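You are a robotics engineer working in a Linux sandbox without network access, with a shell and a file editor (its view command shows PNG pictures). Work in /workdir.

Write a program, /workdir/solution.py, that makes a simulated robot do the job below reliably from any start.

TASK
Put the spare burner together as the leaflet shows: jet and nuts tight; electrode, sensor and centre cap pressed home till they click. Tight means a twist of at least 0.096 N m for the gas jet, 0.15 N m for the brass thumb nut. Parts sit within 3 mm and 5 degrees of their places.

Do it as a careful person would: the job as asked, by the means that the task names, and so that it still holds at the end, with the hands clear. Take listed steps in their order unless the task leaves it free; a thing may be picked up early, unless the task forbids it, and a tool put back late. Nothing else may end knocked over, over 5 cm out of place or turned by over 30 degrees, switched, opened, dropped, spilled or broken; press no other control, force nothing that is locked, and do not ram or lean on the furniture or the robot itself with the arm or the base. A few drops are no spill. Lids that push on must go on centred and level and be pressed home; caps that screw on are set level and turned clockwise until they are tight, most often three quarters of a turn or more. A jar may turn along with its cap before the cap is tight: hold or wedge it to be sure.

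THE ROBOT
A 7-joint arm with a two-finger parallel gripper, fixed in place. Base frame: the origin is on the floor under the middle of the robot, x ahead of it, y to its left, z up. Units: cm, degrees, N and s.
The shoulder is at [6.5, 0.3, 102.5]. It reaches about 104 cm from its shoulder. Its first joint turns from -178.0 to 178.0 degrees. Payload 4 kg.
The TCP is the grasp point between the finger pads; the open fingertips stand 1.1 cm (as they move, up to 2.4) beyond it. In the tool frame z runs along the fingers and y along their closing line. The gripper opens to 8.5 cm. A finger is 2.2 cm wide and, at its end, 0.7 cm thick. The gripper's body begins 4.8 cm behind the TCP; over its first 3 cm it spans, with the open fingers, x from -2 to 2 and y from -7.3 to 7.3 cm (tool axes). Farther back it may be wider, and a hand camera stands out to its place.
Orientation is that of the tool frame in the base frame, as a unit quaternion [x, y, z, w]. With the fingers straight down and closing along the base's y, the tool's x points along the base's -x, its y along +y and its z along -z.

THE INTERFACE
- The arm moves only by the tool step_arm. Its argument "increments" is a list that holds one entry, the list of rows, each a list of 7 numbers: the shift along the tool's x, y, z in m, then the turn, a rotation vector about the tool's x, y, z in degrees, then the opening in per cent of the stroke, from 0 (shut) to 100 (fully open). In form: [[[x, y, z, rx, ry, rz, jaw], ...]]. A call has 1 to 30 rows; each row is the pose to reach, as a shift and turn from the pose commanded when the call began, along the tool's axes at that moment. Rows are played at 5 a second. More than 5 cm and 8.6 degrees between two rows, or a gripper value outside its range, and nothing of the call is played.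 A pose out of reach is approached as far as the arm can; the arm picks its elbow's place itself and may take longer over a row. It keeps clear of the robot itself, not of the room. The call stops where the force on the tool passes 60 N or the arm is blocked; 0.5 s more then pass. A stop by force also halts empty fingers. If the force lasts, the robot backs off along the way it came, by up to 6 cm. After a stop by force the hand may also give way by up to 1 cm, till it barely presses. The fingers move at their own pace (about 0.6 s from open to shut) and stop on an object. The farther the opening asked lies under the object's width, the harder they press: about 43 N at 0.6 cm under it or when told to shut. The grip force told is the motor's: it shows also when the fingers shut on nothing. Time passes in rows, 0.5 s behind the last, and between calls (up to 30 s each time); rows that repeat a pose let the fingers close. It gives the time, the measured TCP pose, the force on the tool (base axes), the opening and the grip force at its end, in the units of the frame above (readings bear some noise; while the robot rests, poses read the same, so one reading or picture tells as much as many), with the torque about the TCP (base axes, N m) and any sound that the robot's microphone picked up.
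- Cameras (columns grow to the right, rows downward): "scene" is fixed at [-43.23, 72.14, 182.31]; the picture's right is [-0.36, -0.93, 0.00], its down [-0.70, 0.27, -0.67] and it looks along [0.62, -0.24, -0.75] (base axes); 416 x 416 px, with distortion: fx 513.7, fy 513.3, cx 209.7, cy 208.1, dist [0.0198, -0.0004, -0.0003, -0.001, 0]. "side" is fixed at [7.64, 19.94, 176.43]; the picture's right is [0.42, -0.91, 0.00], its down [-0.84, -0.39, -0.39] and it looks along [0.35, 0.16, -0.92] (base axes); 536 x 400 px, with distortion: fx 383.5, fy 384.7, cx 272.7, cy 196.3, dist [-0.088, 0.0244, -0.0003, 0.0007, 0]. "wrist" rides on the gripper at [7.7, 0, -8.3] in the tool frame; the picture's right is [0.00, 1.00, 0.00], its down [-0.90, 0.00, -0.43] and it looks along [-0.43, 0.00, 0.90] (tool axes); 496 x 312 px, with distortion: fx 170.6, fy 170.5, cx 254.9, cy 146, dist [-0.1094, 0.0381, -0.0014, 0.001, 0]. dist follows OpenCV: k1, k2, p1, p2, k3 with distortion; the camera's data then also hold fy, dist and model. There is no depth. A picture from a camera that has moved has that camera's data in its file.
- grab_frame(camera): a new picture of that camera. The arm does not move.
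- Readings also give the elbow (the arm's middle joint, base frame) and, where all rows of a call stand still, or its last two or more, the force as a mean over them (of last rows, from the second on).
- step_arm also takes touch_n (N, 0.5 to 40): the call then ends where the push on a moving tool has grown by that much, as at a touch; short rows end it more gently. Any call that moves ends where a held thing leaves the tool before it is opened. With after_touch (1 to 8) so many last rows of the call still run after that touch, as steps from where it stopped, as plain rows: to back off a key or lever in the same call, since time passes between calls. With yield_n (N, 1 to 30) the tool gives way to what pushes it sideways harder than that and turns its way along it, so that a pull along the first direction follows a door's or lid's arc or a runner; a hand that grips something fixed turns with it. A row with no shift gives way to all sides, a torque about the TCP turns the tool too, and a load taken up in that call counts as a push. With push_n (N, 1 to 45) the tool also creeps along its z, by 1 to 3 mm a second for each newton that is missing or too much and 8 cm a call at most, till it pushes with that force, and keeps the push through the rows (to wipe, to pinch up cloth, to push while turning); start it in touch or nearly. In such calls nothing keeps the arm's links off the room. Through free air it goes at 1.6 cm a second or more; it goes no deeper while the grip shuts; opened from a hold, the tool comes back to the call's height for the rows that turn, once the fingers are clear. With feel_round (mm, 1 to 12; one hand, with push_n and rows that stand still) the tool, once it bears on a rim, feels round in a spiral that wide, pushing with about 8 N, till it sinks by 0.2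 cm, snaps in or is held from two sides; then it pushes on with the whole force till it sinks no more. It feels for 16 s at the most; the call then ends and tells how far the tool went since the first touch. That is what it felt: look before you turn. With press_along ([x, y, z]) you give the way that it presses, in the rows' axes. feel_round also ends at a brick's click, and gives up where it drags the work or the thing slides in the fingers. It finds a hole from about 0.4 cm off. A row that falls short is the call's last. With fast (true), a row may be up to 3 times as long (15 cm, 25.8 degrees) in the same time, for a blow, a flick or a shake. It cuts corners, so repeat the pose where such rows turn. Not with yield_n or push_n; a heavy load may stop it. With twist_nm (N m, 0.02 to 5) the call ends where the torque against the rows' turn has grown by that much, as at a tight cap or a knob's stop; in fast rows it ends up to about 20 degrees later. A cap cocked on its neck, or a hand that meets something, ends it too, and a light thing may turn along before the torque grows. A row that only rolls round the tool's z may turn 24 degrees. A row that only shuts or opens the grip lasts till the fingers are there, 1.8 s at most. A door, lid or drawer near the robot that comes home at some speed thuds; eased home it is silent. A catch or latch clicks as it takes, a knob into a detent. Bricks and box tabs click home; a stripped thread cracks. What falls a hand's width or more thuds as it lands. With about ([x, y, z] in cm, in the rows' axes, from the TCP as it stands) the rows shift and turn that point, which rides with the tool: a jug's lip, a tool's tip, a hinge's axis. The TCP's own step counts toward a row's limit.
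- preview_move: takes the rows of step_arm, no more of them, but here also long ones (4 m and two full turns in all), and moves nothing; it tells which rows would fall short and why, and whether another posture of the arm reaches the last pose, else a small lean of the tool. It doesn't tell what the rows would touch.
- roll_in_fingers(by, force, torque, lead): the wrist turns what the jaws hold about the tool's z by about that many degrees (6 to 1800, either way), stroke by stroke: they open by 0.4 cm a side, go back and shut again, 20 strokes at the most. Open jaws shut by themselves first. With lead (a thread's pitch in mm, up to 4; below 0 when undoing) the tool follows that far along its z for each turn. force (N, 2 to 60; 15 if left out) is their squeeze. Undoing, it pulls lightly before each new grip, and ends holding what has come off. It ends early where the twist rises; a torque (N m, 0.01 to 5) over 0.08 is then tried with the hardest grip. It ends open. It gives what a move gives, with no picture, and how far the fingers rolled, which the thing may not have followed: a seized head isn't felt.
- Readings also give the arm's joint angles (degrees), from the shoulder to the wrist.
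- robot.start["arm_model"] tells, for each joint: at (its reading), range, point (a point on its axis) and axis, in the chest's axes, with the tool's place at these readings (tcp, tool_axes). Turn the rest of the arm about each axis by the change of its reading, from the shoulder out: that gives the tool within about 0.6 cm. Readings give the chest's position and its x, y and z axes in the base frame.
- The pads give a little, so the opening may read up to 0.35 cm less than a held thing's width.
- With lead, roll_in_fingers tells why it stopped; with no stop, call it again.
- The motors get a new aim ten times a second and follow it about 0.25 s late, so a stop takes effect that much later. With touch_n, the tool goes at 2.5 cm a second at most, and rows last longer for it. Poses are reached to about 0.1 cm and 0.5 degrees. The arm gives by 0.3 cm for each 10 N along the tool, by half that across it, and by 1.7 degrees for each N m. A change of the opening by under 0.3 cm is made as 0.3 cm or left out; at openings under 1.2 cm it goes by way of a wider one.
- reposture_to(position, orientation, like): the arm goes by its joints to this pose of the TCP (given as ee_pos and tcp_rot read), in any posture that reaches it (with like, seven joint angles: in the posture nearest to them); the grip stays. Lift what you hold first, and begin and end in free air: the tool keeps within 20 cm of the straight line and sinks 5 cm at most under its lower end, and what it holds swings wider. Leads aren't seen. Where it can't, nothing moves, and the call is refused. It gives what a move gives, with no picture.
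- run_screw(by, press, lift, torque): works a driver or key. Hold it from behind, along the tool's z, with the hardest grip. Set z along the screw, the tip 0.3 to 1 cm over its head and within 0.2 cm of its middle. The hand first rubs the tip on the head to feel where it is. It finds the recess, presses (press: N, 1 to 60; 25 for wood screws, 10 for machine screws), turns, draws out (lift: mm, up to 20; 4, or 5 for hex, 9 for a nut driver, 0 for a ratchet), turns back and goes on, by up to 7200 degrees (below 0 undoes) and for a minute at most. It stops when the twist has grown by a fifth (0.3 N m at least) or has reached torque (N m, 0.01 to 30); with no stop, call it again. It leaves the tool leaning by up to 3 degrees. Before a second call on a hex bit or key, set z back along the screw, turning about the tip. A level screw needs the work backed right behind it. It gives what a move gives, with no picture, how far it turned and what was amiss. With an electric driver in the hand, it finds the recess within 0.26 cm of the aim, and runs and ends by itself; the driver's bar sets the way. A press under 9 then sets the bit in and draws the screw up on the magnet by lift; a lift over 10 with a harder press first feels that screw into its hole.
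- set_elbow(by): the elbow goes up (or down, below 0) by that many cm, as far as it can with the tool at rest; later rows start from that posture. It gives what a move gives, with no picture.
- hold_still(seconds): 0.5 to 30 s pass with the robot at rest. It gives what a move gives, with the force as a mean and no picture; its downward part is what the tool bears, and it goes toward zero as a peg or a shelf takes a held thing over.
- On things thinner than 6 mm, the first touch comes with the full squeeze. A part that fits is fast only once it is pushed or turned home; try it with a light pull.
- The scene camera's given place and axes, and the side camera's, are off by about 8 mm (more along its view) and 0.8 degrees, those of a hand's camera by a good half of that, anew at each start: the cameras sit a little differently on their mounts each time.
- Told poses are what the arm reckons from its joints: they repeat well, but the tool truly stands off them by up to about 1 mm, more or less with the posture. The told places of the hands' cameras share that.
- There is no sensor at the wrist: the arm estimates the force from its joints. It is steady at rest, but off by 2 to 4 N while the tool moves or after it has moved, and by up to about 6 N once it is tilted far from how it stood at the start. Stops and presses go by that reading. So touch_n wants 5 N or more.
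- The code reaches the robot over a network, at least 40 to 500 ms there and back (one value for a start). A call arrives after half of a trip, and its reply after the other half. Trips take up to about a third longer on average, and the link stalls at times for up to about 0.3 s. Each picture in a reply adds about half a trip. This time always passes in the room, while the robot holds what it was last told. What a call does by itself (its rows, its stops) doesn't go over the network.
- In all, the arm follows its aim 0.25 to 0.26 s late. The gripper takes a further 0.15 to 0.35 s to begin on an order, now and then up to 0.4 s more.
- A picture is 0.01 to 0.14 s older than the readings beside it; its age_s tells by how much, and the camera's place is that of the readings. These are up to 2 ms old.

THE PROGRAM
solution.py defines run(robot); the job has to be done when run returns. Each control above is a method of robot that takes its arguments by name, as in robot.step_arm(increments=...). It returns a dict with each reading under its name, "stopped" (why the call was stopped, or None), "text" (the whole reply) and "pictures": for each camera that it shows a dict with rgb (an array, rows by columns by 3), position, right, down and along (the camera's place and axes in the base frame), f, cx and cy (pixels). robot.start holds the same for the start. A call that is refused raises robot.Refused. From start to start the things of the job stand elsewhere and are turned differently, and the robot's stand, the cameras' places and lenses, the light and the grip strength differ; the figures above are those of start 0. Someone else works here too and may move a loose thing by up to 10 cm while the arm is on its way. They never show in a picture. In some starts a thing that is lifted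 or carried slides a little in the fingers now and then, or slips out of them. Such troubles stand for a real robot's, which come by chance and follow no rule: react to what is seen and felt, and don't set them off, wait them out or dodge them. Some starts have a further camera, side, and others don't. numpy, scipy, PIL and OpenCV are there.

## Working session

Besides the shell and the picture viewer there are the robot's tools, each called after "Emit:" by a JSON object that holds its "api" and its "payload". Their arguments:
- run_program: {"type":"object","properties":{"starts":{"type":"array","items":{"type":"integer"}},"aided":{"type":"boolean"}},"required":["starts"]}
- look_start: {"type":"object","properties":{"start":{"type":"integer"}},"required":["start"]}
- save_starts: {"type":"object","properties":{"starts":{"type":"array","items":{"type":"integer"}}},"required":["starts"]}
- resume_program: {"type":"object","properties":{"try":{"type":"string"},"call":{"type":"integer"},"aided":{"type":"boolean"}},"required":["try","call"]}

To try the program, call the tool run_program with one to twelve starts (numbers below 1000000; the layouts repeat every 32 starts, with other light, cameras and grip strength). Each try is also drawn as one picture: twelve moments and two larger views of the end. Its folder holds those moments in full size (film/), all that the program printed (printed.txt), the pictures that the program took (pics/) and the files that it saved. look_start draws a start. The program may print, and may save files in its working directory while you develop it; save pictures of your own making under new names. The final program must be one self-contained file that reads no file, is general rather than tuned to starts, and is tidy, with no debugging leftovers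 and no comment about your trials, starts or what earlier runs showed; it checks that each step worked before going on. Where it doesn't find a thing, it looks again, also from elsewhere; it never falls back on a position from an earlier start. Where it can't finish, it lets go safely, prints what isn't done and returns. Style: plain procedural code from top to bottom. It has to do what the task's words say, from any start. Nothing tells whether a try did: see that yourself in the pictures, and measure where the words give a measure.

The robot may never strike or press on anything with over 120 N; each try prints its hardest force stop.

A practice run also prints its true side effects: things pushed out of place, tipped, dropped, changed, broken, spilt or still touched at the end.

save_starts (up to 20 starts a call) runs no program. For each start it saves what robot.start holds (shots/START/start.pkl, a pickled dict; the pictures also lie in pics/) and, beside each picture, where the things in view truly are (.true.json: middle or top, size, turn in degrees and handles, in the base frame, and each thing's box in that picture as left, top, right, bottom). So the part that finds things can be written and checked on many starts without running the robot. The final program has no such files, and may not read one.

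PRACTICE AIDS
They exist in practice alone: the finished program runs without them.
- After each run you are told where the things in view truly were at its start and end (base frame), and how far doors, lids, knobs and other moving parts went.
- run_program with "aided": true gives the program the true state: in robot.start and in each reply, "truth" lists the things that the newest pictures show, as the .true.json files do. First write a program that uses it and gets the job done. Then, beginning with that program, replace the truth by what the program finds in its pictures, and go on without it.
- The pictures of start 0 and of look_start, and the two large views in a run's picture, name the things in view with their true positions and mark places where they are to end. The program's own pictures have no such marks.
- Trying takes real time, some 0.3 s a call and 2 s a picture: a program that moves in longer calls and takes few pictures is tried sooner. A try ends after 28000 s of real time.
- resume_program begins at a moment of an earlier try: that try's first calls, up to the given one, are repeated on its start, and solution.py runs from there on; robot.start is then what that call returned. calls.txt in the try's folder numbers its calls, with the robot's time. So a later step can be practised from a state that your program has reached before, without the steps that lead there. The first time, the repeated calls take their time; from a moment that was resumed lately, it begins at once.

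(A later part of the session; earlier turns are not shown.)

View /workdir/dev/m_scene0.png

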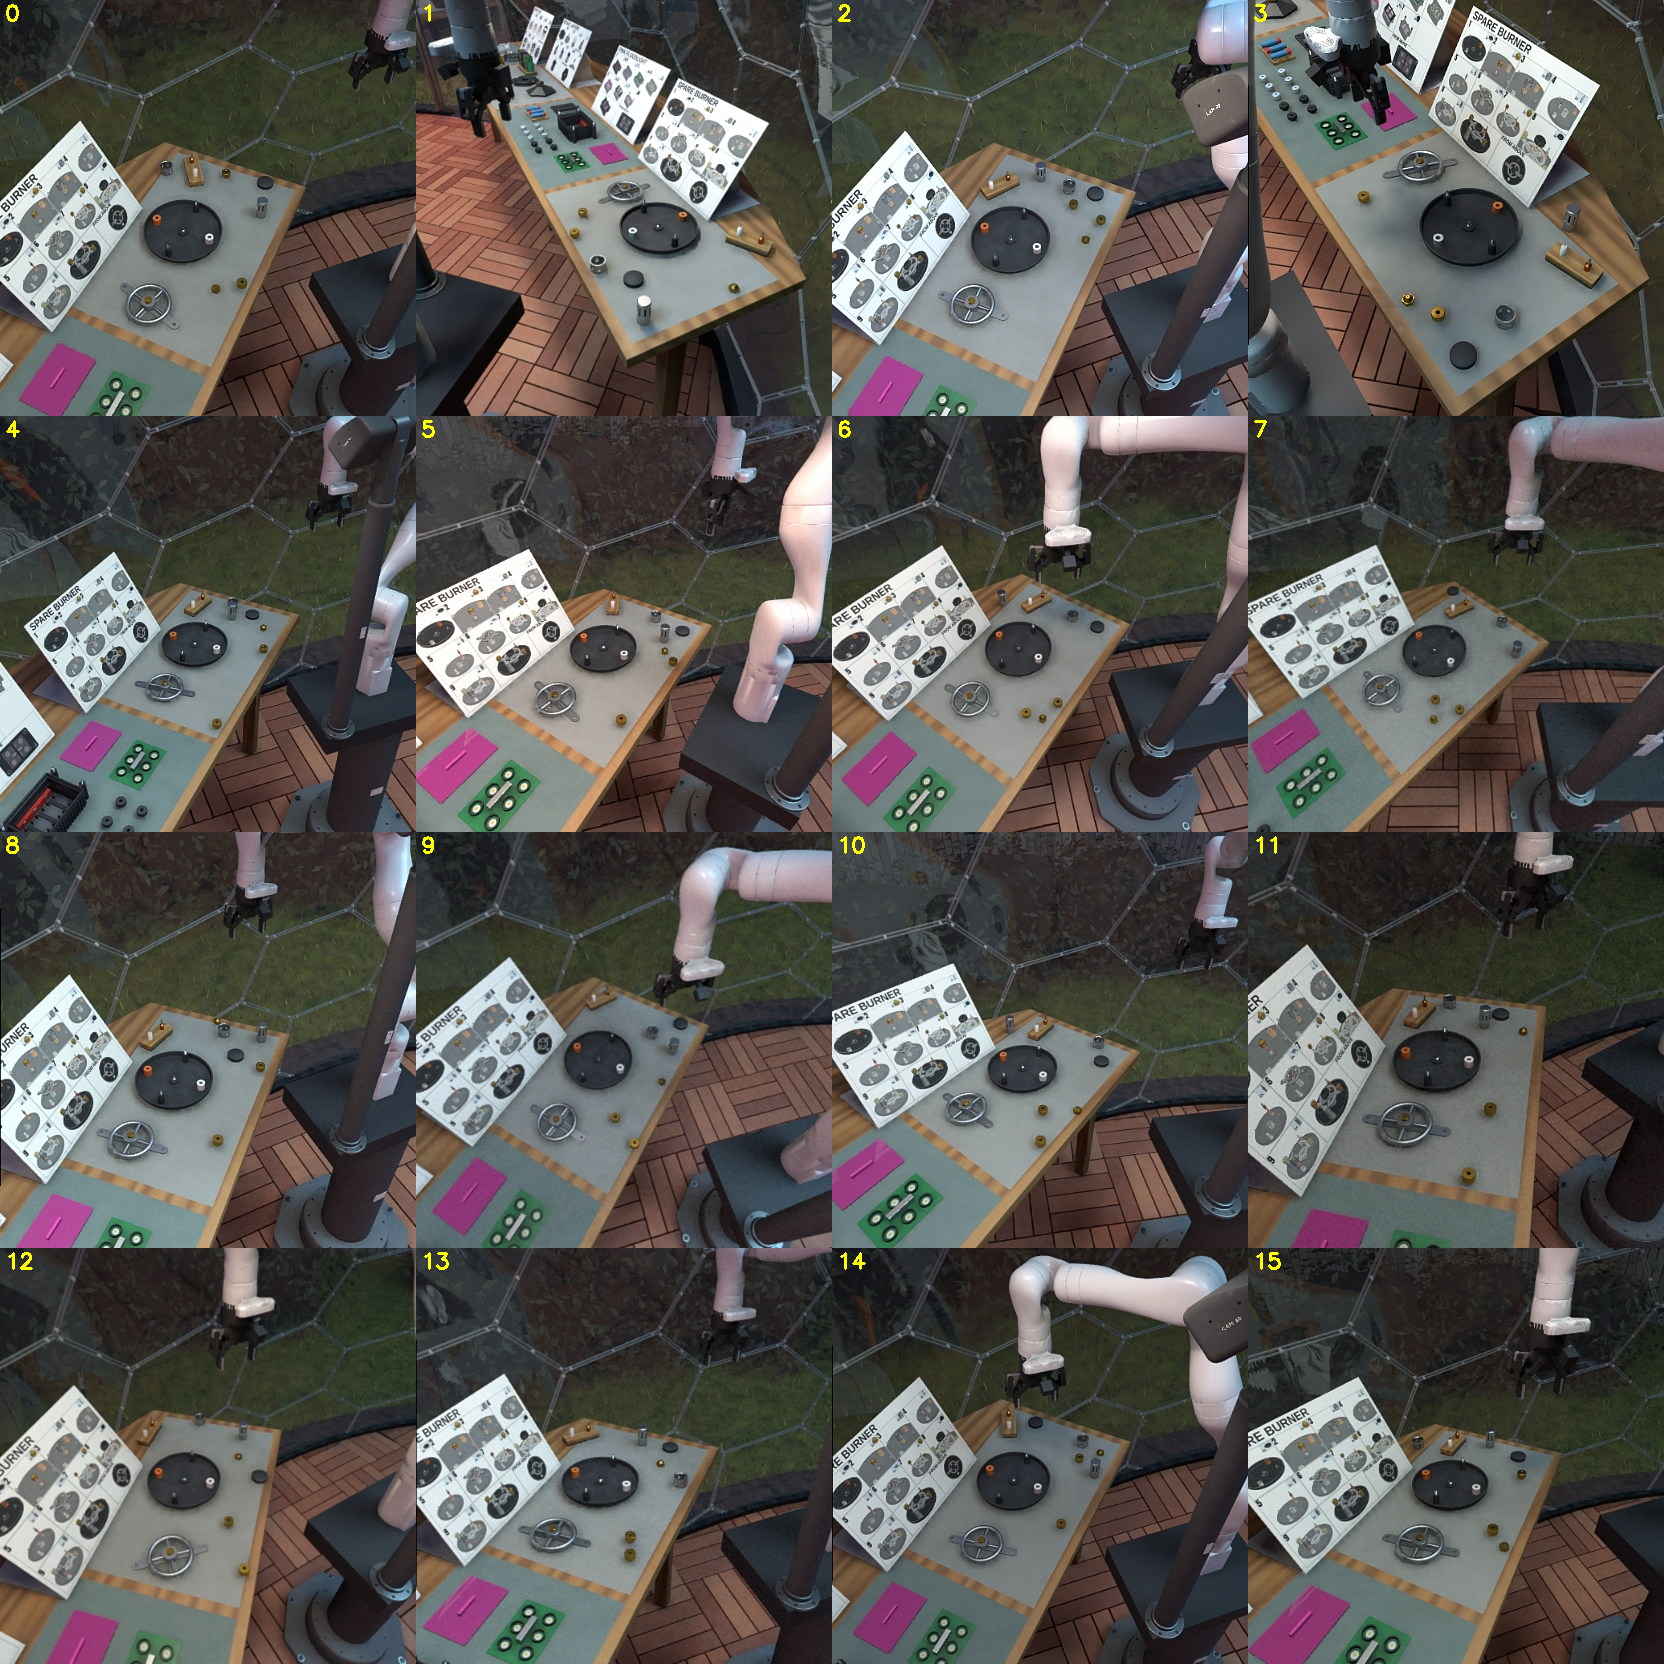

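View /workdir/dev/m_side0.png

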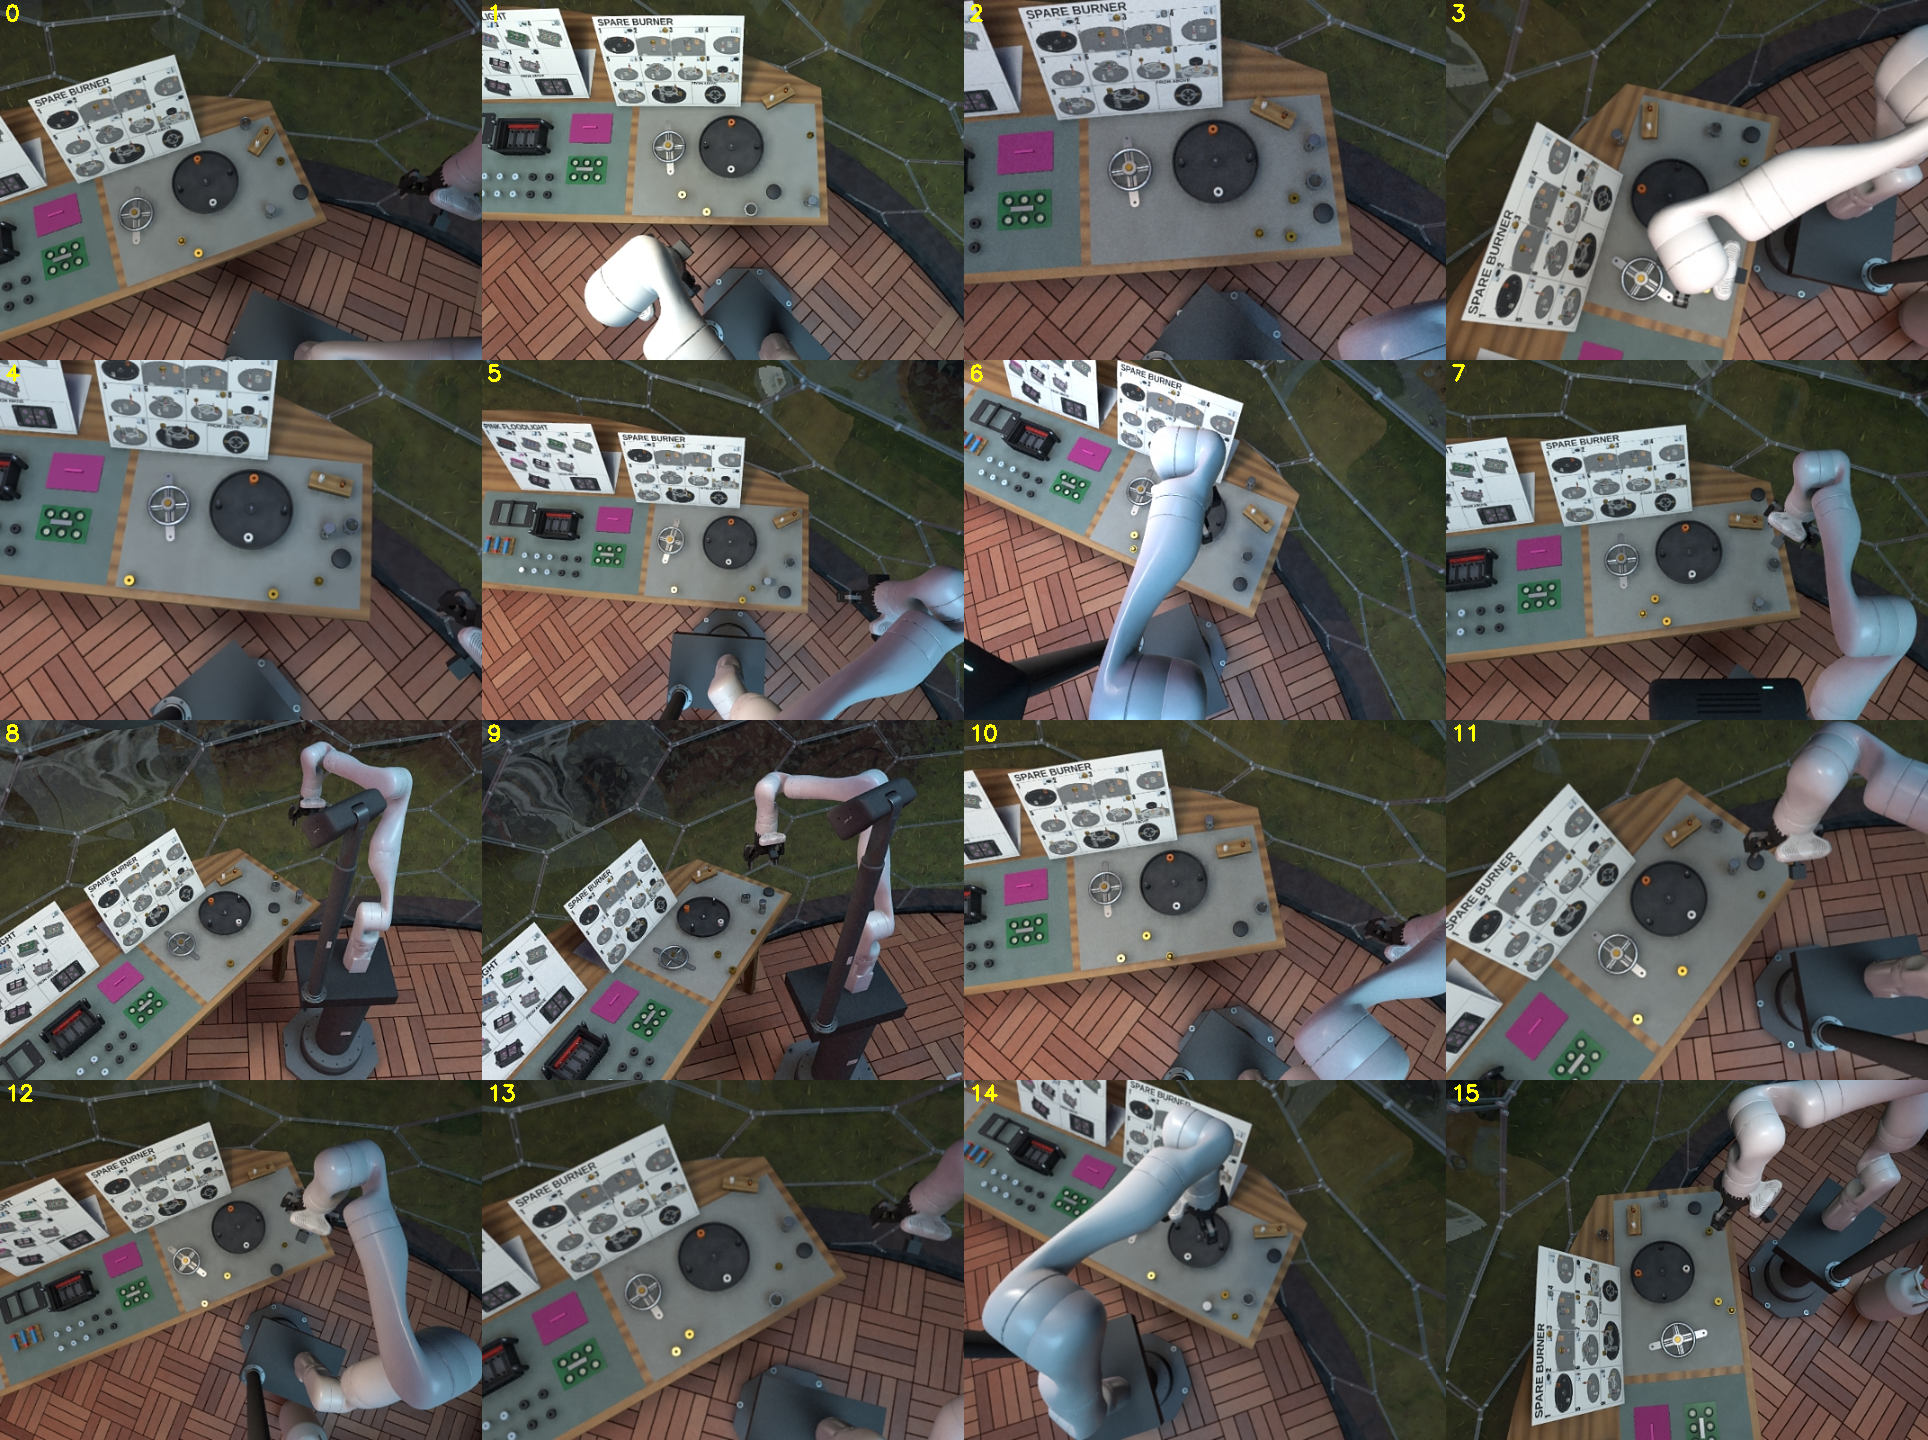

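```bash
cd /workdir; cat > dev/tr.py <<'E'
import json,glob
for i in range(32):
    T={}
    for f in glob.glob(f'shots/{i}/pics/*.true.json'):
        for t in json.load(open(f))['things']:
            T[(t['name'],tuple(t['centre']))]=t
    print(i,' | '.join(f"{k[0].split()[-1][:5]} {k[1][0]:.0f},{k[1][1]:.0f} {t['yaw']:.0f}" for k,t in sorted(T.items())), set(t['foot_top_z'][0] for t in T.values()), )
    if i==0 or i==5 or i==19: print([(t['name'],t['size']) for t in T.values()])
E
python3 dev/tr.py
```

```text
0 sleev 64,46 147 | nut 19,40 -175 | nut 56,29 164 | ring 22,63 30 | cap 49,20 -156 | senso 63,38 -9 | jet 20,46 -160 | elect 58,38 -9 | guard 38,26 32 {74.0, 74.6}
[('air sleeve', [3.8, 3.8, 2.8]), ('burner ring', [18.8, 11.7, 3.1]), ('spark guard', [2.9, 2.9, 6.2]), ('gas jet', [2.1, 2.4, 1.8]), ('centre cap', [4.8, 4.8, 1.4]), ('spark electrode', [1.3, 1.3, 4.9]), ('flame sensor', [1.3, 1.3, 5.1]), ('brass thumb nut', [2.5, 2.5, 2.2]), ('brass thumb nut', [2.5, 2.5, 2.2])]
1 sleev 30,35 -179 | nut 18,53 -88 | nut 20,44 -121 | ring 25,68 50 | cap 39,34 21 | senso 66,54 -14 | jet 61,38 83 | elect 61,56 -14 | guard 44,23 71 {74.0, 74.6}
2 sleev 51,17 20 | nut 37,13 147 | nut 45,18 -35 | ring 25,53 50 | cap 47,10 0 | senso 59,33 -77 | jet 33,19 171 | elect 58,38 -77 | guard 58,23 82 {74.0, 74.6}
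3 sleev 44,-12 -156 | nut 34,-5 175 | nut 37,30 155 | leafl 76,28 -90 | pan 52,10 -90 | ring 53,32 -19 | cap 34,-14 31 | senso 64,-13 -77 | jet 32,2 71 | board 44,57 -90 | filte 58,57 -90 | elect 62,-8 -77 | guard 70,-3 -22 {74.0, 74.6}
4 sleev 56,24 -67 | nut 6,48 164 | nut 30,24 -135 | ring 24,58 55 | cap 49,20 2 | senso 62,33 -55 | jet 41,19 -116 | elect 58,38 -55 | guard 50,27 -37 {74.0, 74.6}
5 sleev 45,-21 -59 | nut 30,-3 -88 | nut 32,22 27 | ring 51,26 -11 | cap 34,-19 54 | senso 64,-22 -61 | jet 35,-7 -155 | elect 61,-17 -61 | guard 37,-12 -55 {74.0, 74.6}
[('air sleeve', [3.8, 3.8, 2.8]), ('burner ring', [18.8, 11.7, 3.1]), ('spark guard', [2.9, 2.9, 6.2]), ('gas jet', [2.1, 2.4, 1.8]), ('centre cap', [4.8, 4.8, 1.4]), ('spark electrode', [1.3, 1.3, 4.9]), ('flame sensor', [1.3, 1.3, 5.1]), ('brass thumb nut', [2.5, 2.5, 2.2]), ('brass thumb nut', [2.5, 2.5, 2.2])]
6 sleev 40,28 76 | nut 7,49 -4 | nut 9,40 165 | pan 30,48 -45 | ring 15,64 51 | cap 34,21 -56 | senso 50,37 -63 | jet 5,45 83 | holde 49,39 -63 | elect 48,42 -63 | guard 51,51 -153 {74.0, 74.6}
7 sleev 47,30 134 | nut 13,45 -159 | nut 16,52 -158 | pan 35,53 -45 | ring 20,68 44 | cap 65,48 -13 | senso 56,43 -58 | jet 11,52 -18 | holde 54,45 -58 | elect 53,47 -58 | guard 34,26 43 {74.0, 74.6}
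8 sleev 42,27 127 | nut 6,46 18 | nut 24,25 -49 | ring 16,65 47 | cap 32,28 -144 | senso 50,44 -58 | jet 48,27 -117 | holde 49,46 -58 | elect 47,49 -58 | guard 35,18 121 {74.0, 74.6}
9 sleev 55,24 179 | nut 22,40 -100 | nut 30,43 -165 | pan 50,43 -45 | ring 33,59 44 | cap 57,13 -120 | senso 75,34 -72 | jet 37,27 -56 | holde 74,37 -72 | elect 73,40 -72 | guard 47,20 129 {74.0, 74.6}
10 sleev 49,27 175 | nut 12,52 63 | nut 22,50 -72 | ring 26,70 44 | cap 40,28 17 | senso 62,43 -41 | jet 21,40 -140 | elect 58,47 -41 | guard 62,56 139 {74.0, 74.6}
11 sleev 54,37 73 | nut 4,65 41 | nut 15,52 -177 | pan 35,53 -45 | ring 22,69 45 | cap 42,28 -31 | senso 55,45 -58 | jet 33,28 -179 | holde 54,47 -58 | elect 52,50 -58 | guard 41,35 -151 {74.0, 74.6}
12 sleev 67,26 -152 | nut 13,44 -3 | nut 26,40 27 | pan 45,43 -45 | ring 25,57 76 | cap 35,24 148 | senso 72,42 -47 | jet 45,24 -51 | holde 70,44 -47 | elect 68,46 -47 | guard 52,18 38 {74.0, 74.6}
13 sleev 37,23 -131 | nut 16,46 -170 | nut 21,44 -97 | ring 29,60 51 | cap 54,18 -179 | senso 70,39 -82 | jet 47,24 -89 | elect 69,44 -82 | guard 59,25 62 {74.0, 74.6}
14 sleev 53,14 27 | nut 26,31 54 | nut 46,17 132 | leafl 49,68 -45 | pan 45,38 -45 | ring 27,52 57 | cap 66,25 -178 | senso 71,32 -15 | jet 47,10 -32 | holde 68,33 -15 | elect 66,34 -15 | guard 40,15 -91 {74.0, 74.6}
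15 sleev 64,57 -115 | nut 20,50 -162 | nut 37,33 34 | pan 40,53 -45 | ring 22,67 54 | cap 46,29 45 | senso 62,44 -45 | jet 15,49 -103 | holde 60,46 -45 | elect 58,48 -45 | guard 56,34 -52 {74.0, 74.6}
16 sleev 40,22 63 | nut 2,57 -58 | nut 15,53 101 | ring 19,68 49 | cap 56,56 -59 | senso 58,43 -52 | jet 30,33 145 | elect 55,47 -52 | guard 41,29 -110 {74.0, 74.6}
17 sleev 63,28 11 | nut 25,45 -47 | nut 46,29 44 | pan 50,48 -45 | ring 31,60 50 | cap 54,20 -119 | senso 73,39 -12 | jet 30,39 172 | holde 70,39 -12 | elect 67,40 -12 | guard 61,22 87 {74.0, 74.6}
18 sleev 60,44 -151 | nut 21,49 47 | nut 29,33 -31 | ring 25,69 42 | cap 41,26 47 | senso 65,52 -47 | jet 34,34 -39 | elect 61,56 -47 | guard 53,38 -48 {74.0, 74.6}
19 sleev 45,-19 -133 | nut 27,20 -116 | nut 30,-2 127 | ring 50,26 0 | cap 34,-16 162 | senso 63,-16 -89 | jet 52,-16 -135 | elect 63,-11 -89 | guard 41,-10 -68 {74.0, 74.6}
[('air sleeve', [3.8, 3.8, 2.8]), ('burner ring', [18.8, 11.7, 3.1]), ('spark guard', [2.9, 2.9, 6.2]), ('gas jet', [2.1, 2.4, 1.8]), ('centre cap', [4.8, 4.8, 1.4]), ('spark electrode', [1.3, 1.3, 4.9]), ('flame sensor', [1.3, 1.3, 5.1]), ('brass thumb nut', [2.5, 2.5, 2.2]), ('brass thumb nut', [2.5, 2.5, 2.2])]
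20 sleev 50,29 -164 | nut 36,28 -107 | nut 50,23 80 | pan 45,48 -45 | ring 29,65 48 | cap 43,20 93 | senso 68,37 -10 | jet 24,47 59 | holde 65,38 -10 | elect 62,38 -10 | guard 44,28 74 {74.0, 74.6}
21 sleev 43,28 -89 | nut 9,50 34 | nut 17,45 -157 | pan 35,53 -45 | ring 22,69 43 | cap 30,28 53 | senso 59,48 -11 | jet 45,34 -44 | elect 54,50 -11 | guard 56,40 -108 {74.0, 74.6}
22 sleev 31,33 -158 | nut 11,51 -95 | nut 16,50 40 | pan 35,53 -45 | ring 15,66 9 | cap 38,34 110 | senso 59,47 -61 | jet 36,27 -41 | holde 57,50 -61 | elect 56,52 -61 | guard 52,35 -27 {74.0, 74.6}
23 sleev 66,-18 -6 | nut 30,23 37 | nut 36,37 96 | leafl 72,23 -96 | pan 48,6 -90 | ring 50,28 1 | cap 31,-15 124 | senso 57,-16 -90 | jet 32,-7 138 | board 40,54 -90 | filte 55,54 -90 | elect 57,-11 -90 | guard 39,-21 -19 {74.0, 74.6}
24 sleev 52,42 125 | nut 4,49 155 | nut 20,35 -44 | pan 30,53 -45 | ring 12,69 17 | cap 35,32 64 | senso 54,50 -34 | jet 25,31 -42 | holde 52,51 -34 | elect 49,53 -34 | guard 42,45 -70 {74.0, 74.6}
25 sleev 55,37 29 | nut 5,59 142 | nut 14,37 -59 | leafl 38,78 -43 | pan 35,48 -45 | ring 22,64 45 | cap 35,21 -9 | senso 60,45 -54 | jet 35,27 -125 | holde 59,47 -54 | elect 57,49 -54 | guard 34,33 -45 {74.0, 74.6}
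26 sleev 34,25 2 | nut 21,45 -22 | nut 40,22 103 | pan 40,48 -45 | ring 27,64 45 | cap 49,28 132 | senso 62,38 -52 | jet 14,48 168 | holde 60,41 -52 | elect 58,43 -52 | guard 47,17 -112 {74.0, 74.6}
27 sleev 47,31 132 | nut 0,60 37 | nut 30,33 170 | pan 35,53 -45 | ring 22,69 43 | cap 37,30 -116 | senso 56,44 -70 | jet 15,46 147 | holde 56,47 -70 | elect 55,49 -70 | guard 63,54 -91 {74.0, 74.6}
28 sleev 66,46 94 | nut 3,55 -125 | nut 9,48 94 | pan 35,48 -45 | ring 21,64 35 | cap 31,22 82 | senso 57,40 -39 | jet 59,50 -95 | holde 55,42 -39 | elect 53,44 -39 | guard 41,30 49 {74.0, 74.6}
29 sleev 55,50 -32 | nut 5,48 17 | nut 14,50 -24 | pan 35,48 -45 | ring 16,64 43 | cap 33,28 59 | senso 57,37 -52 | jet 39,16 95 | holde 55,40 -52 | elect 53,42 -52 | guard 52,29 -83 {74.0, 74.6}
30 sleev 59,40 37 | nut 16,44 -32 | nut 36,24 -135 | pan 35,53 -45 | ring 16,68 64 | cap 43,28 -131 | senso 58,53 -23 | jet 26,33 -136 | elect 53,55 -23 | guard 33,34 -102 {74.0, 74.6}
31 sleev 60,35 -43 | nut 25,49 171 | nut 25,54 -128 | pan 45,53 -45 | ring 28,68 73 | cap 50,33 -37 | senso 68,44 -82 | jet 44,25 126 | elect 67,49 -82 | guard 50,24 110 {74.0, 74.6}
```

```bash
cd /workdir; python3 - <<'E'
import json,glob
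for i in (3,6,23,14,25):
    T={}
    for f in glob.glob(f'shots/{i}/pics/*.true.json'):
        for t in json.load(open(f))['things']:
            T[(t['name'],tuple(t['centre']))]=t
    for t in T.values():
        if t['name'].split()[-1] in('pan','holder','leaflet','board') or i==3: print(i,t)
E
```

```text
3 {'name': 'air sleeve', 'centre': [44.3, -12.1, 75.4], 'size': [3.8, 3.8, 2.8], 'yaw': -156.0, 'tilt': 0, 'foot_top_z': [74.0, 76.8], 'box': [246, 304, 267, 330]}
3 {'name': 'burner ring', 'centre': [53.3, 32.1, 75.5], 'size': [18.8, 11.7, 3.1], 'yaw': -19.0, 'tilt': 0, 'foot_top_z': [74.0, 77.1], 'box': [134, 150, 210, 184]}
3 {'name': 'spark guard', 'centre': [69.7, -2.6, 77.1], 'size': [2.9, 2.9, 6.2], 'yaw': -22.0, 'tilt': 0, 'foot_top_z': [74.0, 80.2], 'box': [314, 204, 332, 233]}
3 {'name': 'gas jet', 'centre': [31.7, 1.8, 74.9], 'size': [2.1, 2.4, 1.8], 'yaw': 71.0, 'tilt': 0, 'foot_top_z': [74.0, 75.8], 'box': [154, 294, 166, 307]}
3 {'name': 'centre cap', 'centre': [34.0, -13.5, 74.7], 'size': [4.8, 4.8, 1.4], 'yaw': 31.0, 'tilt': 0, 'foot_top_z': [74.0, 75.4], 'box': [202, 341, 229, 370]}
3 {'name': 'spark electrode', 'centre': [62.4, -8.0, 77.0], 'size': [1.3, 1.3, 4.9], 'yaw': -77.0, 'tilt': 0, 'foot_top_z': [74.6, 79.5], 'box': [311, 243, 320, 257]}
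3 {'name': 'flame sensor', 'centre': [63.7, -13.4, 77.1], 'size': [1.3, 1.3, 5.1], 'yaw': -77.0, 'tilt': 0, 'foot_top_z': [74.6, 79.7], 'box': [336, 258, 344, 272]}
3 {'name': 'brass thumb nut', 'centre': [34.5, -4.6, 75.1], 'size': [2.5, 2.5, 2.2], 'yaw': 175.0, 'tilt': 0, 'foot_top_z': [74.0, 76.2], 'box': [183, 306, 197, 323]}
3 {'name': 'brass thumb nut', 'centre': [37.1, 30.4, 75.1], 'size': [2.5, 2.5, 2.2], 'yaw': 155.0, 'tilt': 0, 'foot_top_z': [74.0, 76.2], 'box': [109, 190, 122, 204]}
3 {'name': 'burner pan', 'centre': [51.7, 9.7, 76.5], 'size': [21.2, 21.2, 5.0], 'yaw': -90.0, 'tilt': 0, 'foot_top_z': [74.0, 79.0], 'box': [171, 188, 271, 267]}
3 {'name': 'burner leaflet', 'centre': [75.6, 27.7, 87.3], 'size': [42.0, 19.3, 26.5], 'yaw': -90.0, 'tilt': 0, 'foot_top_z': [74.0, 100.5], 'box': [180, 5, 353, 209]}
3 {'name': 'lamp board', 'centre': [43.7, 57.2, 74.8], 'size': [13.5, 9.5, 1.7], 'yaw': -90.0, 'tilt': 0, 'foot_top_z': [74.0, 75.7], 'box': [66, 112, 120, 150]}
3 {'name': 'pink filter', 'centre': [58.2, 57.2, 74.6], 'size': [14.3, 10.3, 1.2], 'yaw': -90.0, 'tilt': 0, 'foot_top_z': [74.0, 75.2], 'box': [112, 92, 169, 131]}
6 {'name': 'burner pan', 'centre': [29.7, 48.4, 76.5], 'size': [21.2, 21.2, 5.0], 'yaw': -45.0, 'tilt': 0, 'foot_top_z': [74.0, 79.0], 'box': [153, 206, 219, 261]}
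6 {'name': 'probe holder', 'centre': [49.3, 39.2, 75.0], 'size': [11.0, 4.4, 2.0], 'yaw': -63.0, 'tilt': 0, 'foot_top_z': [74.0, 76.0], 'box': [189, 175, 220, 198]}
23 {'name': 'burner pan', 'centre': [48.2, 6.1, 76.5], 'size': [21.2, 21.2, 5.0], 'yaw': -90.0, 'tilt': 0, 'foot_top_z': [74.0, 79.0], 'box': [155, 191, 244, 255]}
23 {'name': 'burner leaflet', 'centre': [71.9, 23.1, 87.3], 'size': [42.0, 19.3, 26.5], 'yaw': -96.0, 'tilt': 0, 'foot_top_z': [74.0, 100.5], 'box': [-1, 104, 157, 350]}
23 {'name': 'lamp board', 'centre': [40.2, 53.6, 74.8], 'size': [13.5, 9.5, 1.7], 'yaw': -90.0, 'tilt': 0, 'foot_top_z': [74.0, 75.7], 'box': [139, 387, 208, 417]}
14 {'name': 'burner pan', 'centre': [44.7, 38.4, 76.5], 'size': [21.2, 21.2, 5.0], 'yaw': -45.0, 'tilt': 0, 'foot_top_z': [74.0, 79.0], 'box': [144, 203, 219, 263]}
14 {'name': 'probe holder', 'centre': [68.3, 33.0, 75.0], 'size': [11.0, 4.4, 2.0], 'yaw': -15.0, 'tilt': 0, 'foot_top_z': [74.0, 76.0], 'box': [170, 162, 185, 190]}
14 {'name': 'burner leaflet', 'centre': [48.9, 68.0, 87.3], 'size': [42.0, 19.3, 26.5], 'yaw': -45.0, 'tilt': 0, 'foot_top_z': [74.0, 100.5], 'box': [0, 128, 145, 325]}
25 {'name': 'burner pan', 'centre': [34.7, 48.4, 76.5], 'size': [21.2, 21.2, 5.0], 'yaw': -45.0, 'tilt': 0, 'foot_top_z': [74.0, 79.0], 'box': [188, 195, 273, 256]}
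25 {'name': 'burner leaflet', 'centre': [37.8, 77.7, 87.3], 'size': [42.0, 19.3, 26.5], 'yaw': -43.0, 'tilt': 0, 'foot_top_z': [74.0, 100.5], 'box': [202, 59, 345, 217]}
25 {'name': 'probe holder', 'centre': [58.7, 47.1, 75.0], 'size': [11.0, 4.4, 2.0], 'yaw': -54.0, 'tilt': 0, 'foot_top_z': [74.0, 76.0], 'box': [307, 230, 349, 269]}
```

```bash
cd /workdir; cat > dev/base.py <<'E'
import numpy as np, cv2, pickle, os, time
from scipy.spatial.transform import Rotation as Rot

CAM_P=np.array([7.7,0,-8.3])
class Arm:
    def __init__(s,robot):
        s.r=robot; s.last=robot.start; s.jaw=100.0; s.n=0
    def pose(s):
        return np.array(s.last['ee_pos'],float), Rot.from_quat(s.last['tcp_rot']).as_matrix()
    def step(s,rows,**k):
        s.last=s.r.step_arm(increments=[[[float(v) for v in r] for r in rows]],**k); return s.last
    def move(s,p,R=None,jaw=None,cm=3.0,deg=7.0,hold=0,**k):
        while True:
            p0,R0=s.pose()
            if R is None: R=R0
            if jaw is not None: s.jaw=jaw
            d=R0.T@(np.asarray(p)-p0); w=Rot.from_matrix(R0.T@R).as_rotvec(degrees=True)
            n=int(max(1,np.ceil(np.linalg.norm(d)/cm),np.ceil(np.linalg.norm(w)/deg)))
            m=min(n,30-hold)
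            rows=[[*(d*(i+1)/n/100),*(w*(i+1)/n),s.jaw] for i in range(m)]
            if m==n: rows+= [rows[-1]]*hold
            s.step(rows,**k)
            if m==n or s.last['stopped']: return s.last
    def grab(s,cam='wrist'):
        r=s.r.grab_frame(camera=cam); return r
def down(yaw):
    """tool z down; camera side (tool x) points along heading yaw"""
    a=np.radians(yaw); x=np.array([np.cos(a),np.sin(a),0]); z=np.array([0,0,-1.]); return np.column_stack([x,np.cross(z,x),z])
E
cat dev/base.py > solution.py; cat >> solution.py <<'E'
def run(robot):
    a=Arm(robot)
    print(os.getcwd(), os.listdir('.'), os.path.exists('/workdir/dev'))
    print(robot.start['truth'])
    # leaflet
    for (cx,cz) in [(0,0)]:
        pass
    n=np.array([-np.cos(np.radians(30)),0,np.sin(np.radians(30))])
    up=np.array([np.sin(np.radians(30)),0,np.cos(np.radians(30))])
    c=np.array([66+7.7,27.7,87.3])
    along=-n; dn=-up; right=np.cross(dn,along)
    Rc=np.column_stack([right,dn,along])
    C=np.array([[0,1,0],[-.9018,0,-.4321],[-.4321,0,.9018]]).T
    R=Rc@C.T
    print(R)
    R=down(180)@Rot.from_euler('y',-34.4,degrees=True).as_matrix()
    print(R, R@C)
    a.move([42,27.7,104],down(180))
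    print(a.last['text']); print(a.last.keys())
    for d in (30,22):
        cam=c+n*d
        a.move(cam-R@CAM_P,R,touch_n=10)
        print(a.last['text'])
        r=a.grab(); print(r['text'], r.keys())
E
```

```text
(no output)
```

Emit:
{"api": "run_program", "payload": {"starts": [3], "aided": true}}

```text
start 3: the program ran to its end; ended at 13 s after 5 calls; force stops 0; side effects: none; picture: runs/004_start3/film.png
truly, at the start (base frame, cm): air sleeve middle [44.3, -12.1, 75.4], turned -156.0 degrees; burner ring middle [53.3, 32.1, 75.5], turned -19.0 degrees; spark guard middle [69.7, -2.6, 77.1], turned -22.0 degrees; gas jet middle [31.7, 1.8, 74.9], turned 71.0 degrees; centre cap middle [34.0, -13.5, 74.7], turned 31.0 degrees; spark electrode middle [62.4, -8.0, 77.0], turned -77.0 degrees; flame sensor middle [63.7, -13.4, 77.1], turned -77.0 degrees; brass thumb nut middle [34.5, -4.6, 75.1], turned 175.0 degrees; brass thumb nut middle [37.1, 30.4, 75.1], turned 155.0 degrees; burner pan middle [51.7, 9.7, 76.5], turned -90.0 degrees; burner leaflet middle [75.6, 27.7, 87.3], turned -90.0 degrees; lamp board middle [43.7, 57.2, 74.8], turned -90.0 degrees; pink filter middle [58.2, 57.2, 74.6], turned -90.0 degrees
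truly, at the end (base frame, cm): air sleeve middle [44.3, -12.1, 75.4], turned -156.0 degrees; burner ring middle [53.3, 32.1, 75.5], turned -19.0 degrees; spark guard middle [69.7, -2.6, 77.1], turned -22.0 degrees; gas jet middle [31.7, 1.8, 74.9], turned 71.0 degrees; centre cap middle [34.0, -13.5, 74.7], turned 31.0 degrees; spark electrode middle [62.4, -8.0, 77.0], turned -77.0 degrees; flame sensor middle [63.7, -13.4, 77.1], turned -77.0 degrees; brass thumb nut middle [34.5, -4.6, 75.1], turned 175.0 degrees; brass thumb nut middle [37.1, 30.4, 75.1], turned 155.0 degrees; burner leaflet middle [75.6, 27.7, 87.3], turned -90.0 degrees; burner pan middle [51.7, 9.7, 76.5], turned -90.0 degrees; pink filter middle [58.2, 57.2, 74.6], turned -90.0 degrees; lamp board middle [43.7, 57.2, 74.8], turned -90.0 degrees; probe holder middle [63.1, -10.7, 75.0], turned -77.0 degrees
 0, 'foot_top_z': [74.0, 79.0]}, {'name': 'burner leaflet', 'centre': [75.6, 27.7, 87.3], 'size': [42.0, 19.3, 26.5], 'yaw': -90.0, 'tilt': 0, 'foot_top_z': [74.0, 100.5]}, {'name': 'lamp board', 'centre': [43.7, 57.2, 74.8], 'size': [13.5, 9.5, 1.7], 'yaw': -90.0, 'tilt': 0, 'foot_top_z': [74.0, 75.7]}, {'name': 'pink filter', 'centre': [58.2, 57.2, 74.6], 'size': [14.3, 10.3, 1.2], 'yaw': -90.0, 'tilt': 0, 'foot_top_z': [74.0, 75.2]}]
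[[ 0.07669042  0.          0.99703171]
 [ 0.         -1.          0.        ]
 [ 0.99703171  0.         -0.07669042]]
[[-8.25113498e-01  1.22464680e-16  5.64967003e-01]
 [ 1.01047260e-16  1.00000000e+00 -6.91885032e-17]
 [-5.64967003e-01  0.00000000e+00 -8.25113498e-01]] [[ 1.22464680e-16  4.99965111e-01  8.66018786e-01]
 [ 1.00000000e+00 -6.12280672e-17 -1.06056713e-16]
 [ 0.00000000e+00  8.66018786e-01 -4.99965111e-01]]
time_s: 1.1
ee_pos: [42.01, 27.64, 104.03]
tcp_rot: [0.0, 1.0, 0.001, 0.0]
ft_force: [0.6, 0.8, -0.4]
wrist_torque: [-0.15, 0.05, -0.11]
opening: 8.51
gripper_force: 0.0
joint angles: [28.7, 21.1, -12.6, 82.0, 4.6, 77.3, 138.5]
elbow: [19.41, 6.69, 141.82]
joints allow a turn about the tool's z of: [360.0, -40.0]
chest position: [-0.01, -0.01, 102.49]
chest axes: [[1.0, 0.0, 0.0], [0.0, 1.0, 0.0], [0.0, 0.0, 1.0]]
dict_keys(['stopped', 'text', 'time_s', 'ee_pos', 'tcp_rot', 'ft_force', 'wrist_torque', 'opening', 'gripper_force', 'joint angles', 'elbow', "joints allow a turn about the tool's z of", 'chest position', 'chest axes', 'truth', 'pictures'])
time_s: 8.7
ee_pos: [58.7, 27.75, 99.71]
tcp_rot: [0.0, 0.956, -0.001, 0.295]
ft_force: [0.2, 1.4, 0.4]
wrist_torque: [0.04, 0.09, -0.09]
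opening: 8.51
gripper_force: 0.0
joint angles: [37.3, 24.6, -1.2, 94.8, 35.6, 38.0, 117.7]
elbow: [20.31, 10.19, 140.7]
joints allow a turn about the tool's z of: [360.0, -70.0]
chest position: [-0.01, -0.01, 102.49]
chest axes: [[1.0, 0.0, 0.0], [0.0, 1.0, 0.0], [0.0, 0.0, 1.0]]
taken dict_keys(['stopped', 'text', 'taken', 'truth', 'pictures'])
time_s: 13.0
ee_pos: [65.71, 27.69, 95.84]
tcp_rot: [0.0, 0.955, -0.001, 0.296]
ft_force: [-0.9, 2.0, 1.4]
wrist_torque: [-0.1, 0.06, -0.07]
opening: 8.51
gripper_force: 0.1
joint angles: [32.8, 33.9, -0.6, 86.6, 33.9, 34.5, 122.8]
elbow: [26.02, 12.3, 137.4]
joints allow a turn about the tool's z of: [360.0, -70.0]
chest position: [-0.01, -0.01, 102.49]
chest axes: [[1.0, 0.0, 0.0], [0.0, 1.0, 0.0], [0.0, 0.0, 1.0]]
taken dict_keys(['stopped', 'text', 'taken', 'truth', 'pictures'])
```

```bash
cd /workdir; ls -R runs/004_start3 | head -40; head -c 600 runs/004_start3/printed.txt; cat runs/004_start3/calls.txt; python3 -c "
import cv2,glob
fs=sorted(glob.glob('runs/004_start3/pics/*wrist.png'));print(fs)
cv2.imwrite('dev/v.png',cv2.resize(cv2.imread(fs[-1]),None,fx=3,fy=3,interpolation=cv2.INTER_CUBIC))"
```

```text
runs/004_start3:
calls.txt
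film
film.png
pics
printed.txt
solution.py

runs/004_start3/film:
00_0s.png
01_0s.png
02_0s.png
03_9s.png
04_9s.png
05_9s.png
06_9s.png
07_9s.png
08_9s.png
09_13s.png
10_13s.png
11_13s.png

runs/004_start3/pics:
000_scene.json
000_scene.png
000_side.json
000_side.png
000_wrist.json
000_wrist.png
004_wrist.json
004_wrist.png
006_wrist.json
006_wrist.png
/workdir/runs/004_start3 ['.link', 'solution.py', 'printed.txt', 'pics'] True
[{'name': 'air sleeve', 'centre': [44.3, -12.1, 75.4], 'size': [3.8, 3.8, 2.8], 'yaw': -156.0, 'tilt': 0, 'foot_top_z': [74.0, 76.8]}, {'name': 'burner ring', 'centre': [53.3, 32.1, 75.5], 'size': [18.8, 11.7, 3.1], 'yaw': -19.0, 'tilt': 0, 'foot_top_z': [74.0, 77.1]}, {'name': 'spark guard', 'centre': [69.7, -2.6, 77.1], 'size': [2.9, 2.9, 6.2], 'yaw': -22.0, 'tilt': 0, 'foot_top_z': [74.0, 80.2]}, {'name': 'gas jet', 'centre': [31.7, 1.8, 74.9], 'size': [2.1, 2.4, 1.8], 'yaw': 71.0, 'tilt': 0, 'foot_top_z': [74.0, 1 1.1 s step_arm
2 8.7 s step_arm
3 8.9 s grab_frame
4 13.0 s step_arm
5 13.2 s grab_frame
['runs/004_start3/pics/000_wrist.png', 'runs/004_start3/pics/004_wrist.png', 'runs/004_start3/pics/006_wrist.png']
```

View /workdir/dev/v.png

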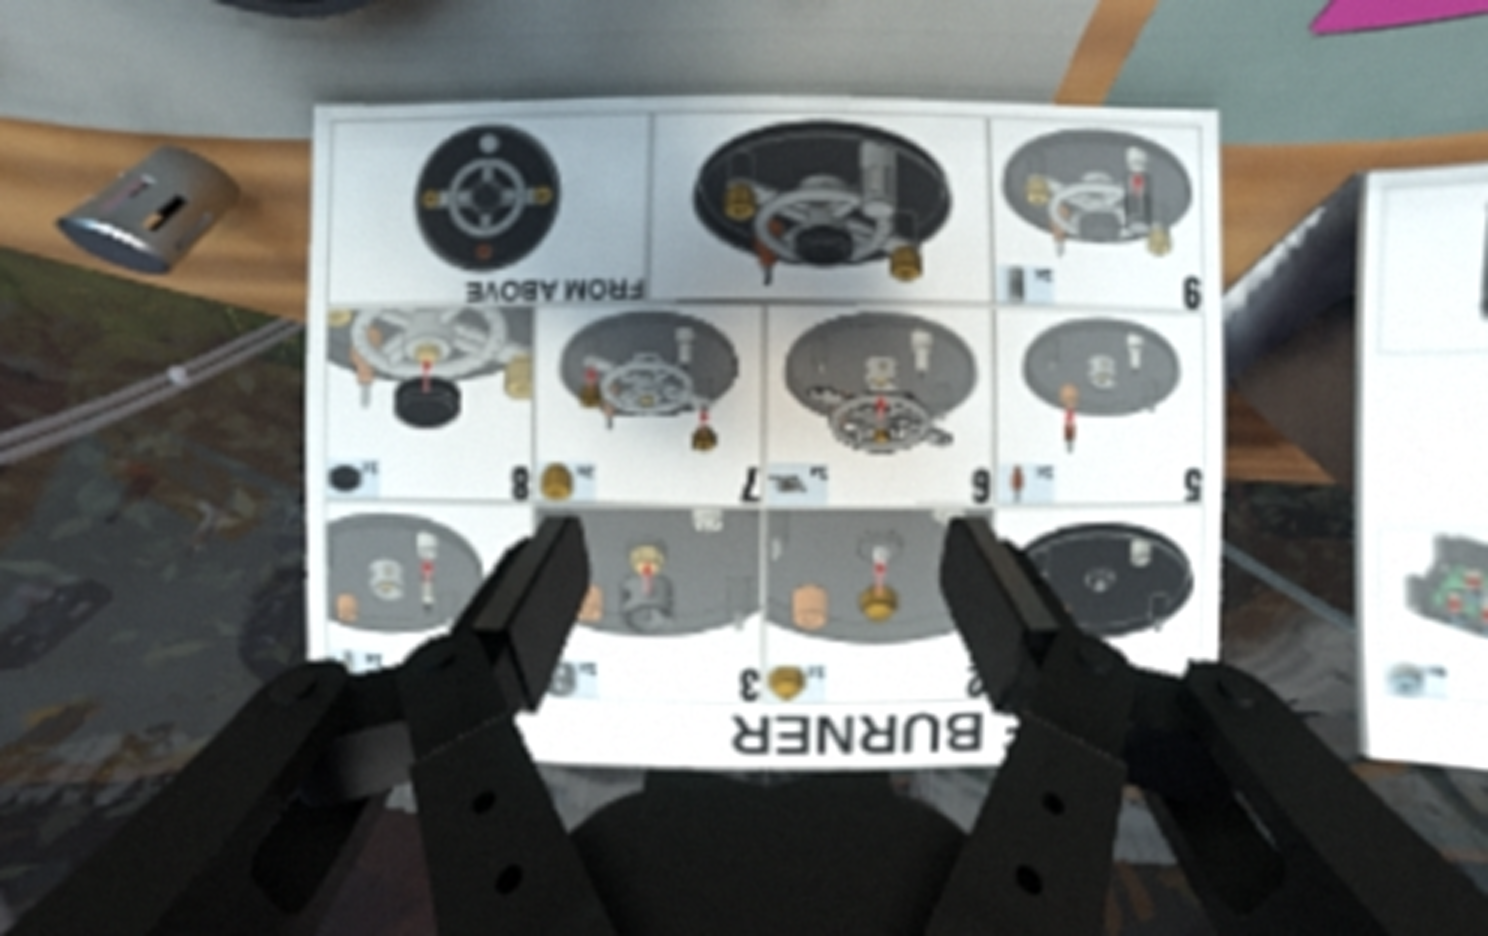

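```bash
cd /workdir; cat dev/base.py > solution.py; cat >> solution.py <<'E'
def run(robot):
    a=Arm(robot)
    t=np.radians(27)
    n=np.array([-np.cos(t),0,np.sin(t)])
    up=np.array([np.sin(t),0,np.cos(t)])
    c=np.array([66+6.7,27.7,87.3])
    R=down(180)@Rot.from_euler('y',-30,degrees=True).as_matrix()
    a.move([42,27.7,104],down(180))
    a.move(c+n*22-R@CAM_P+up*6,R)
    for u in (9,2,-4):
      for y in ((-11,0,11) if u!=2 else (11,0,-11)):
        cam=c+n*13.5+up*u+np.array([0,y,0])
        p=cam-R@CAM_P
        a.move(p,R,touch_n=8)
        print(u,y,p,a.last['ee_pos'],a.last['stopped'])
        r=a.grab()
E
```

```text
(no output)
```

Emit:
{"api": "run_program", "payload": {"starts": [3]}}

```text
start 3: the program ran to its end; ended at 50 s after 20 calls; force stops 0; side effects: none; picture: runs/005_start3/film.png
truly, at the start (base frame, cm): air sleeve middle [44.3, -12.1, 75.4], turned -156.0 degrees; burner ring middle [53.3, 32.1, 75.5], turned -19.0 degrees; spark guard middle [69.7, -2.6, 77.1], turned -22.0 degrees; gas jet middle [31.7, 1.8, 74.9], turned 71.0 degrees; centre cap middle [34.0, -13.5, 74.7], turned 31.0 degrees; spark electrode middle [62.4, -8.0, 77.0], turned -77.0 degrees; flame sensor middle [63.7, -13.4, 77.1], turned -77.0 degrees; brass thumb nut middle [34.5, -4.6, 75.1], turned 175.0 degrees; brass thumb nut middle [37.1, 30.4, 75.1], turned 155.0 degrees; burner pan middle [51.7, 9.7, 76.5], turned -90.0 degrees; burner leaflet middle [75.6, 27.7, 87.3], turned -90.0 degrees; lamp board middle [43.7, 57.2, 74.8], turned -90.0 degrees; pink filter middle [58.2, 57.2, 74.6], turned -90.0 degrees
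truly, at the end (base frame, cm): air sleeve middle [44.3, -12.1, 75.4], turned -156.0 degrees; burner ring middle [53.3, 32.1, 75.5], turned -19.0 degrees; spark guard middle [69.7, -2.6, 77.1], turned -22.0 degrees; gas jet middle [31.7, 1.8, 74.9], turned 71.0 degrees; centre cap middle [34.0, -13.5, 74.7], turned 31.0 degrees; spark electrode middle [62.4, -8.0, 77.0], turned -77.0 degrees; flame sensor middle [63.7, -13.4, 77.1], turned -77.0 degrees; brass thumb nut middle [34.5, -4.6, 75.1], turned 175.0 degrees; brass thumb nut middle [37.1, 30.4, 75.1], turned 155.0 degrees; burner leaflet middle [75.6, 27.7, 87.3], turned -90.0 degrees; pink filter middle [58.2, 57.2, 74.6], turned -90.0 degrees; lamp board middle [43.7, 57.2, 74.8], turned -90.0 degrees; burner pan middle [51.7, 9.7, 76.5], turned -90.0 degrees; floodlight leaflet middle [78.6, 79.7, 87.3], turned -90.0 degrees; black thumb nut middle [41.0, 69.1, 74.8], turned -90.0 degrees
9 -11 [75.57572203 16.7        98.10991961] [75.57, 16.72, 98.25] None
9 0 [75.57572203 27.7        98.10991961] [75.63, 27.67, 98.03] None
9 11 [75.57572203 38.7        98.10991961] [75.51, 38.73, 98.24] None
2 11 [72.39778853 38.7        91.87287394] [72.43, 38.65, 91.88] None
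2 0 [72.39778853 27.7        91.87287394] [72.43, 27.73, 91.78] None
2 -11 [72.39778853 16.7        91.87287394] [72.32, 16.69, 91.86] None
-4 -11 [69.67384553 16.7        86.5268348 ] [69.62, 16.63, 86.48] None
-4 0 [69.67384553 27.7        86.5268348 ] [69.74, 27.8, 86.64] None
-4 11 [69.67384553 38.7        86.5268348 ] [69.59, 38.72, 86.5] None
```

```bash
cd /workdir; python3 -c "
import cv2,glob,numpy as np
fs=sorted(glob.glob('runs/005_start3/pics/*wrist.png'))[1:];print(fs)
I=[cv2.imread(f)[::-1,::-1][112:312,90:390] for f in fs]
rows=[[I[2],I[1],I[0]],[I[3],I[4],I[5]],[I[8],I[7],I[6]]]
cv2.imwrite('dev/v.png',cv2.resize(np.vstack([np.hstack(r) for r in rows]),None,fx=2.2,fy=2.2,interpolation=cv2.INTER_CUBIC))"
```

```text
['runs/005_start3/pics/005_wrist.png', 'runs/005_start3/pics/008_wrist.png', 'runs/005_start3/pics/011_wrist.png', 'runs/005_start3/pics/013_wrist.png', 'runs/005_start3/pics/016_wrist.png', 'runs/005_start3/pics/019_wrist.png', 'runs/005_start3/pics/021_wrist.png', 'runs/005_start3/pics/024_wrist.png', 'runs/005_start3/pics/027_wrist.png']
```

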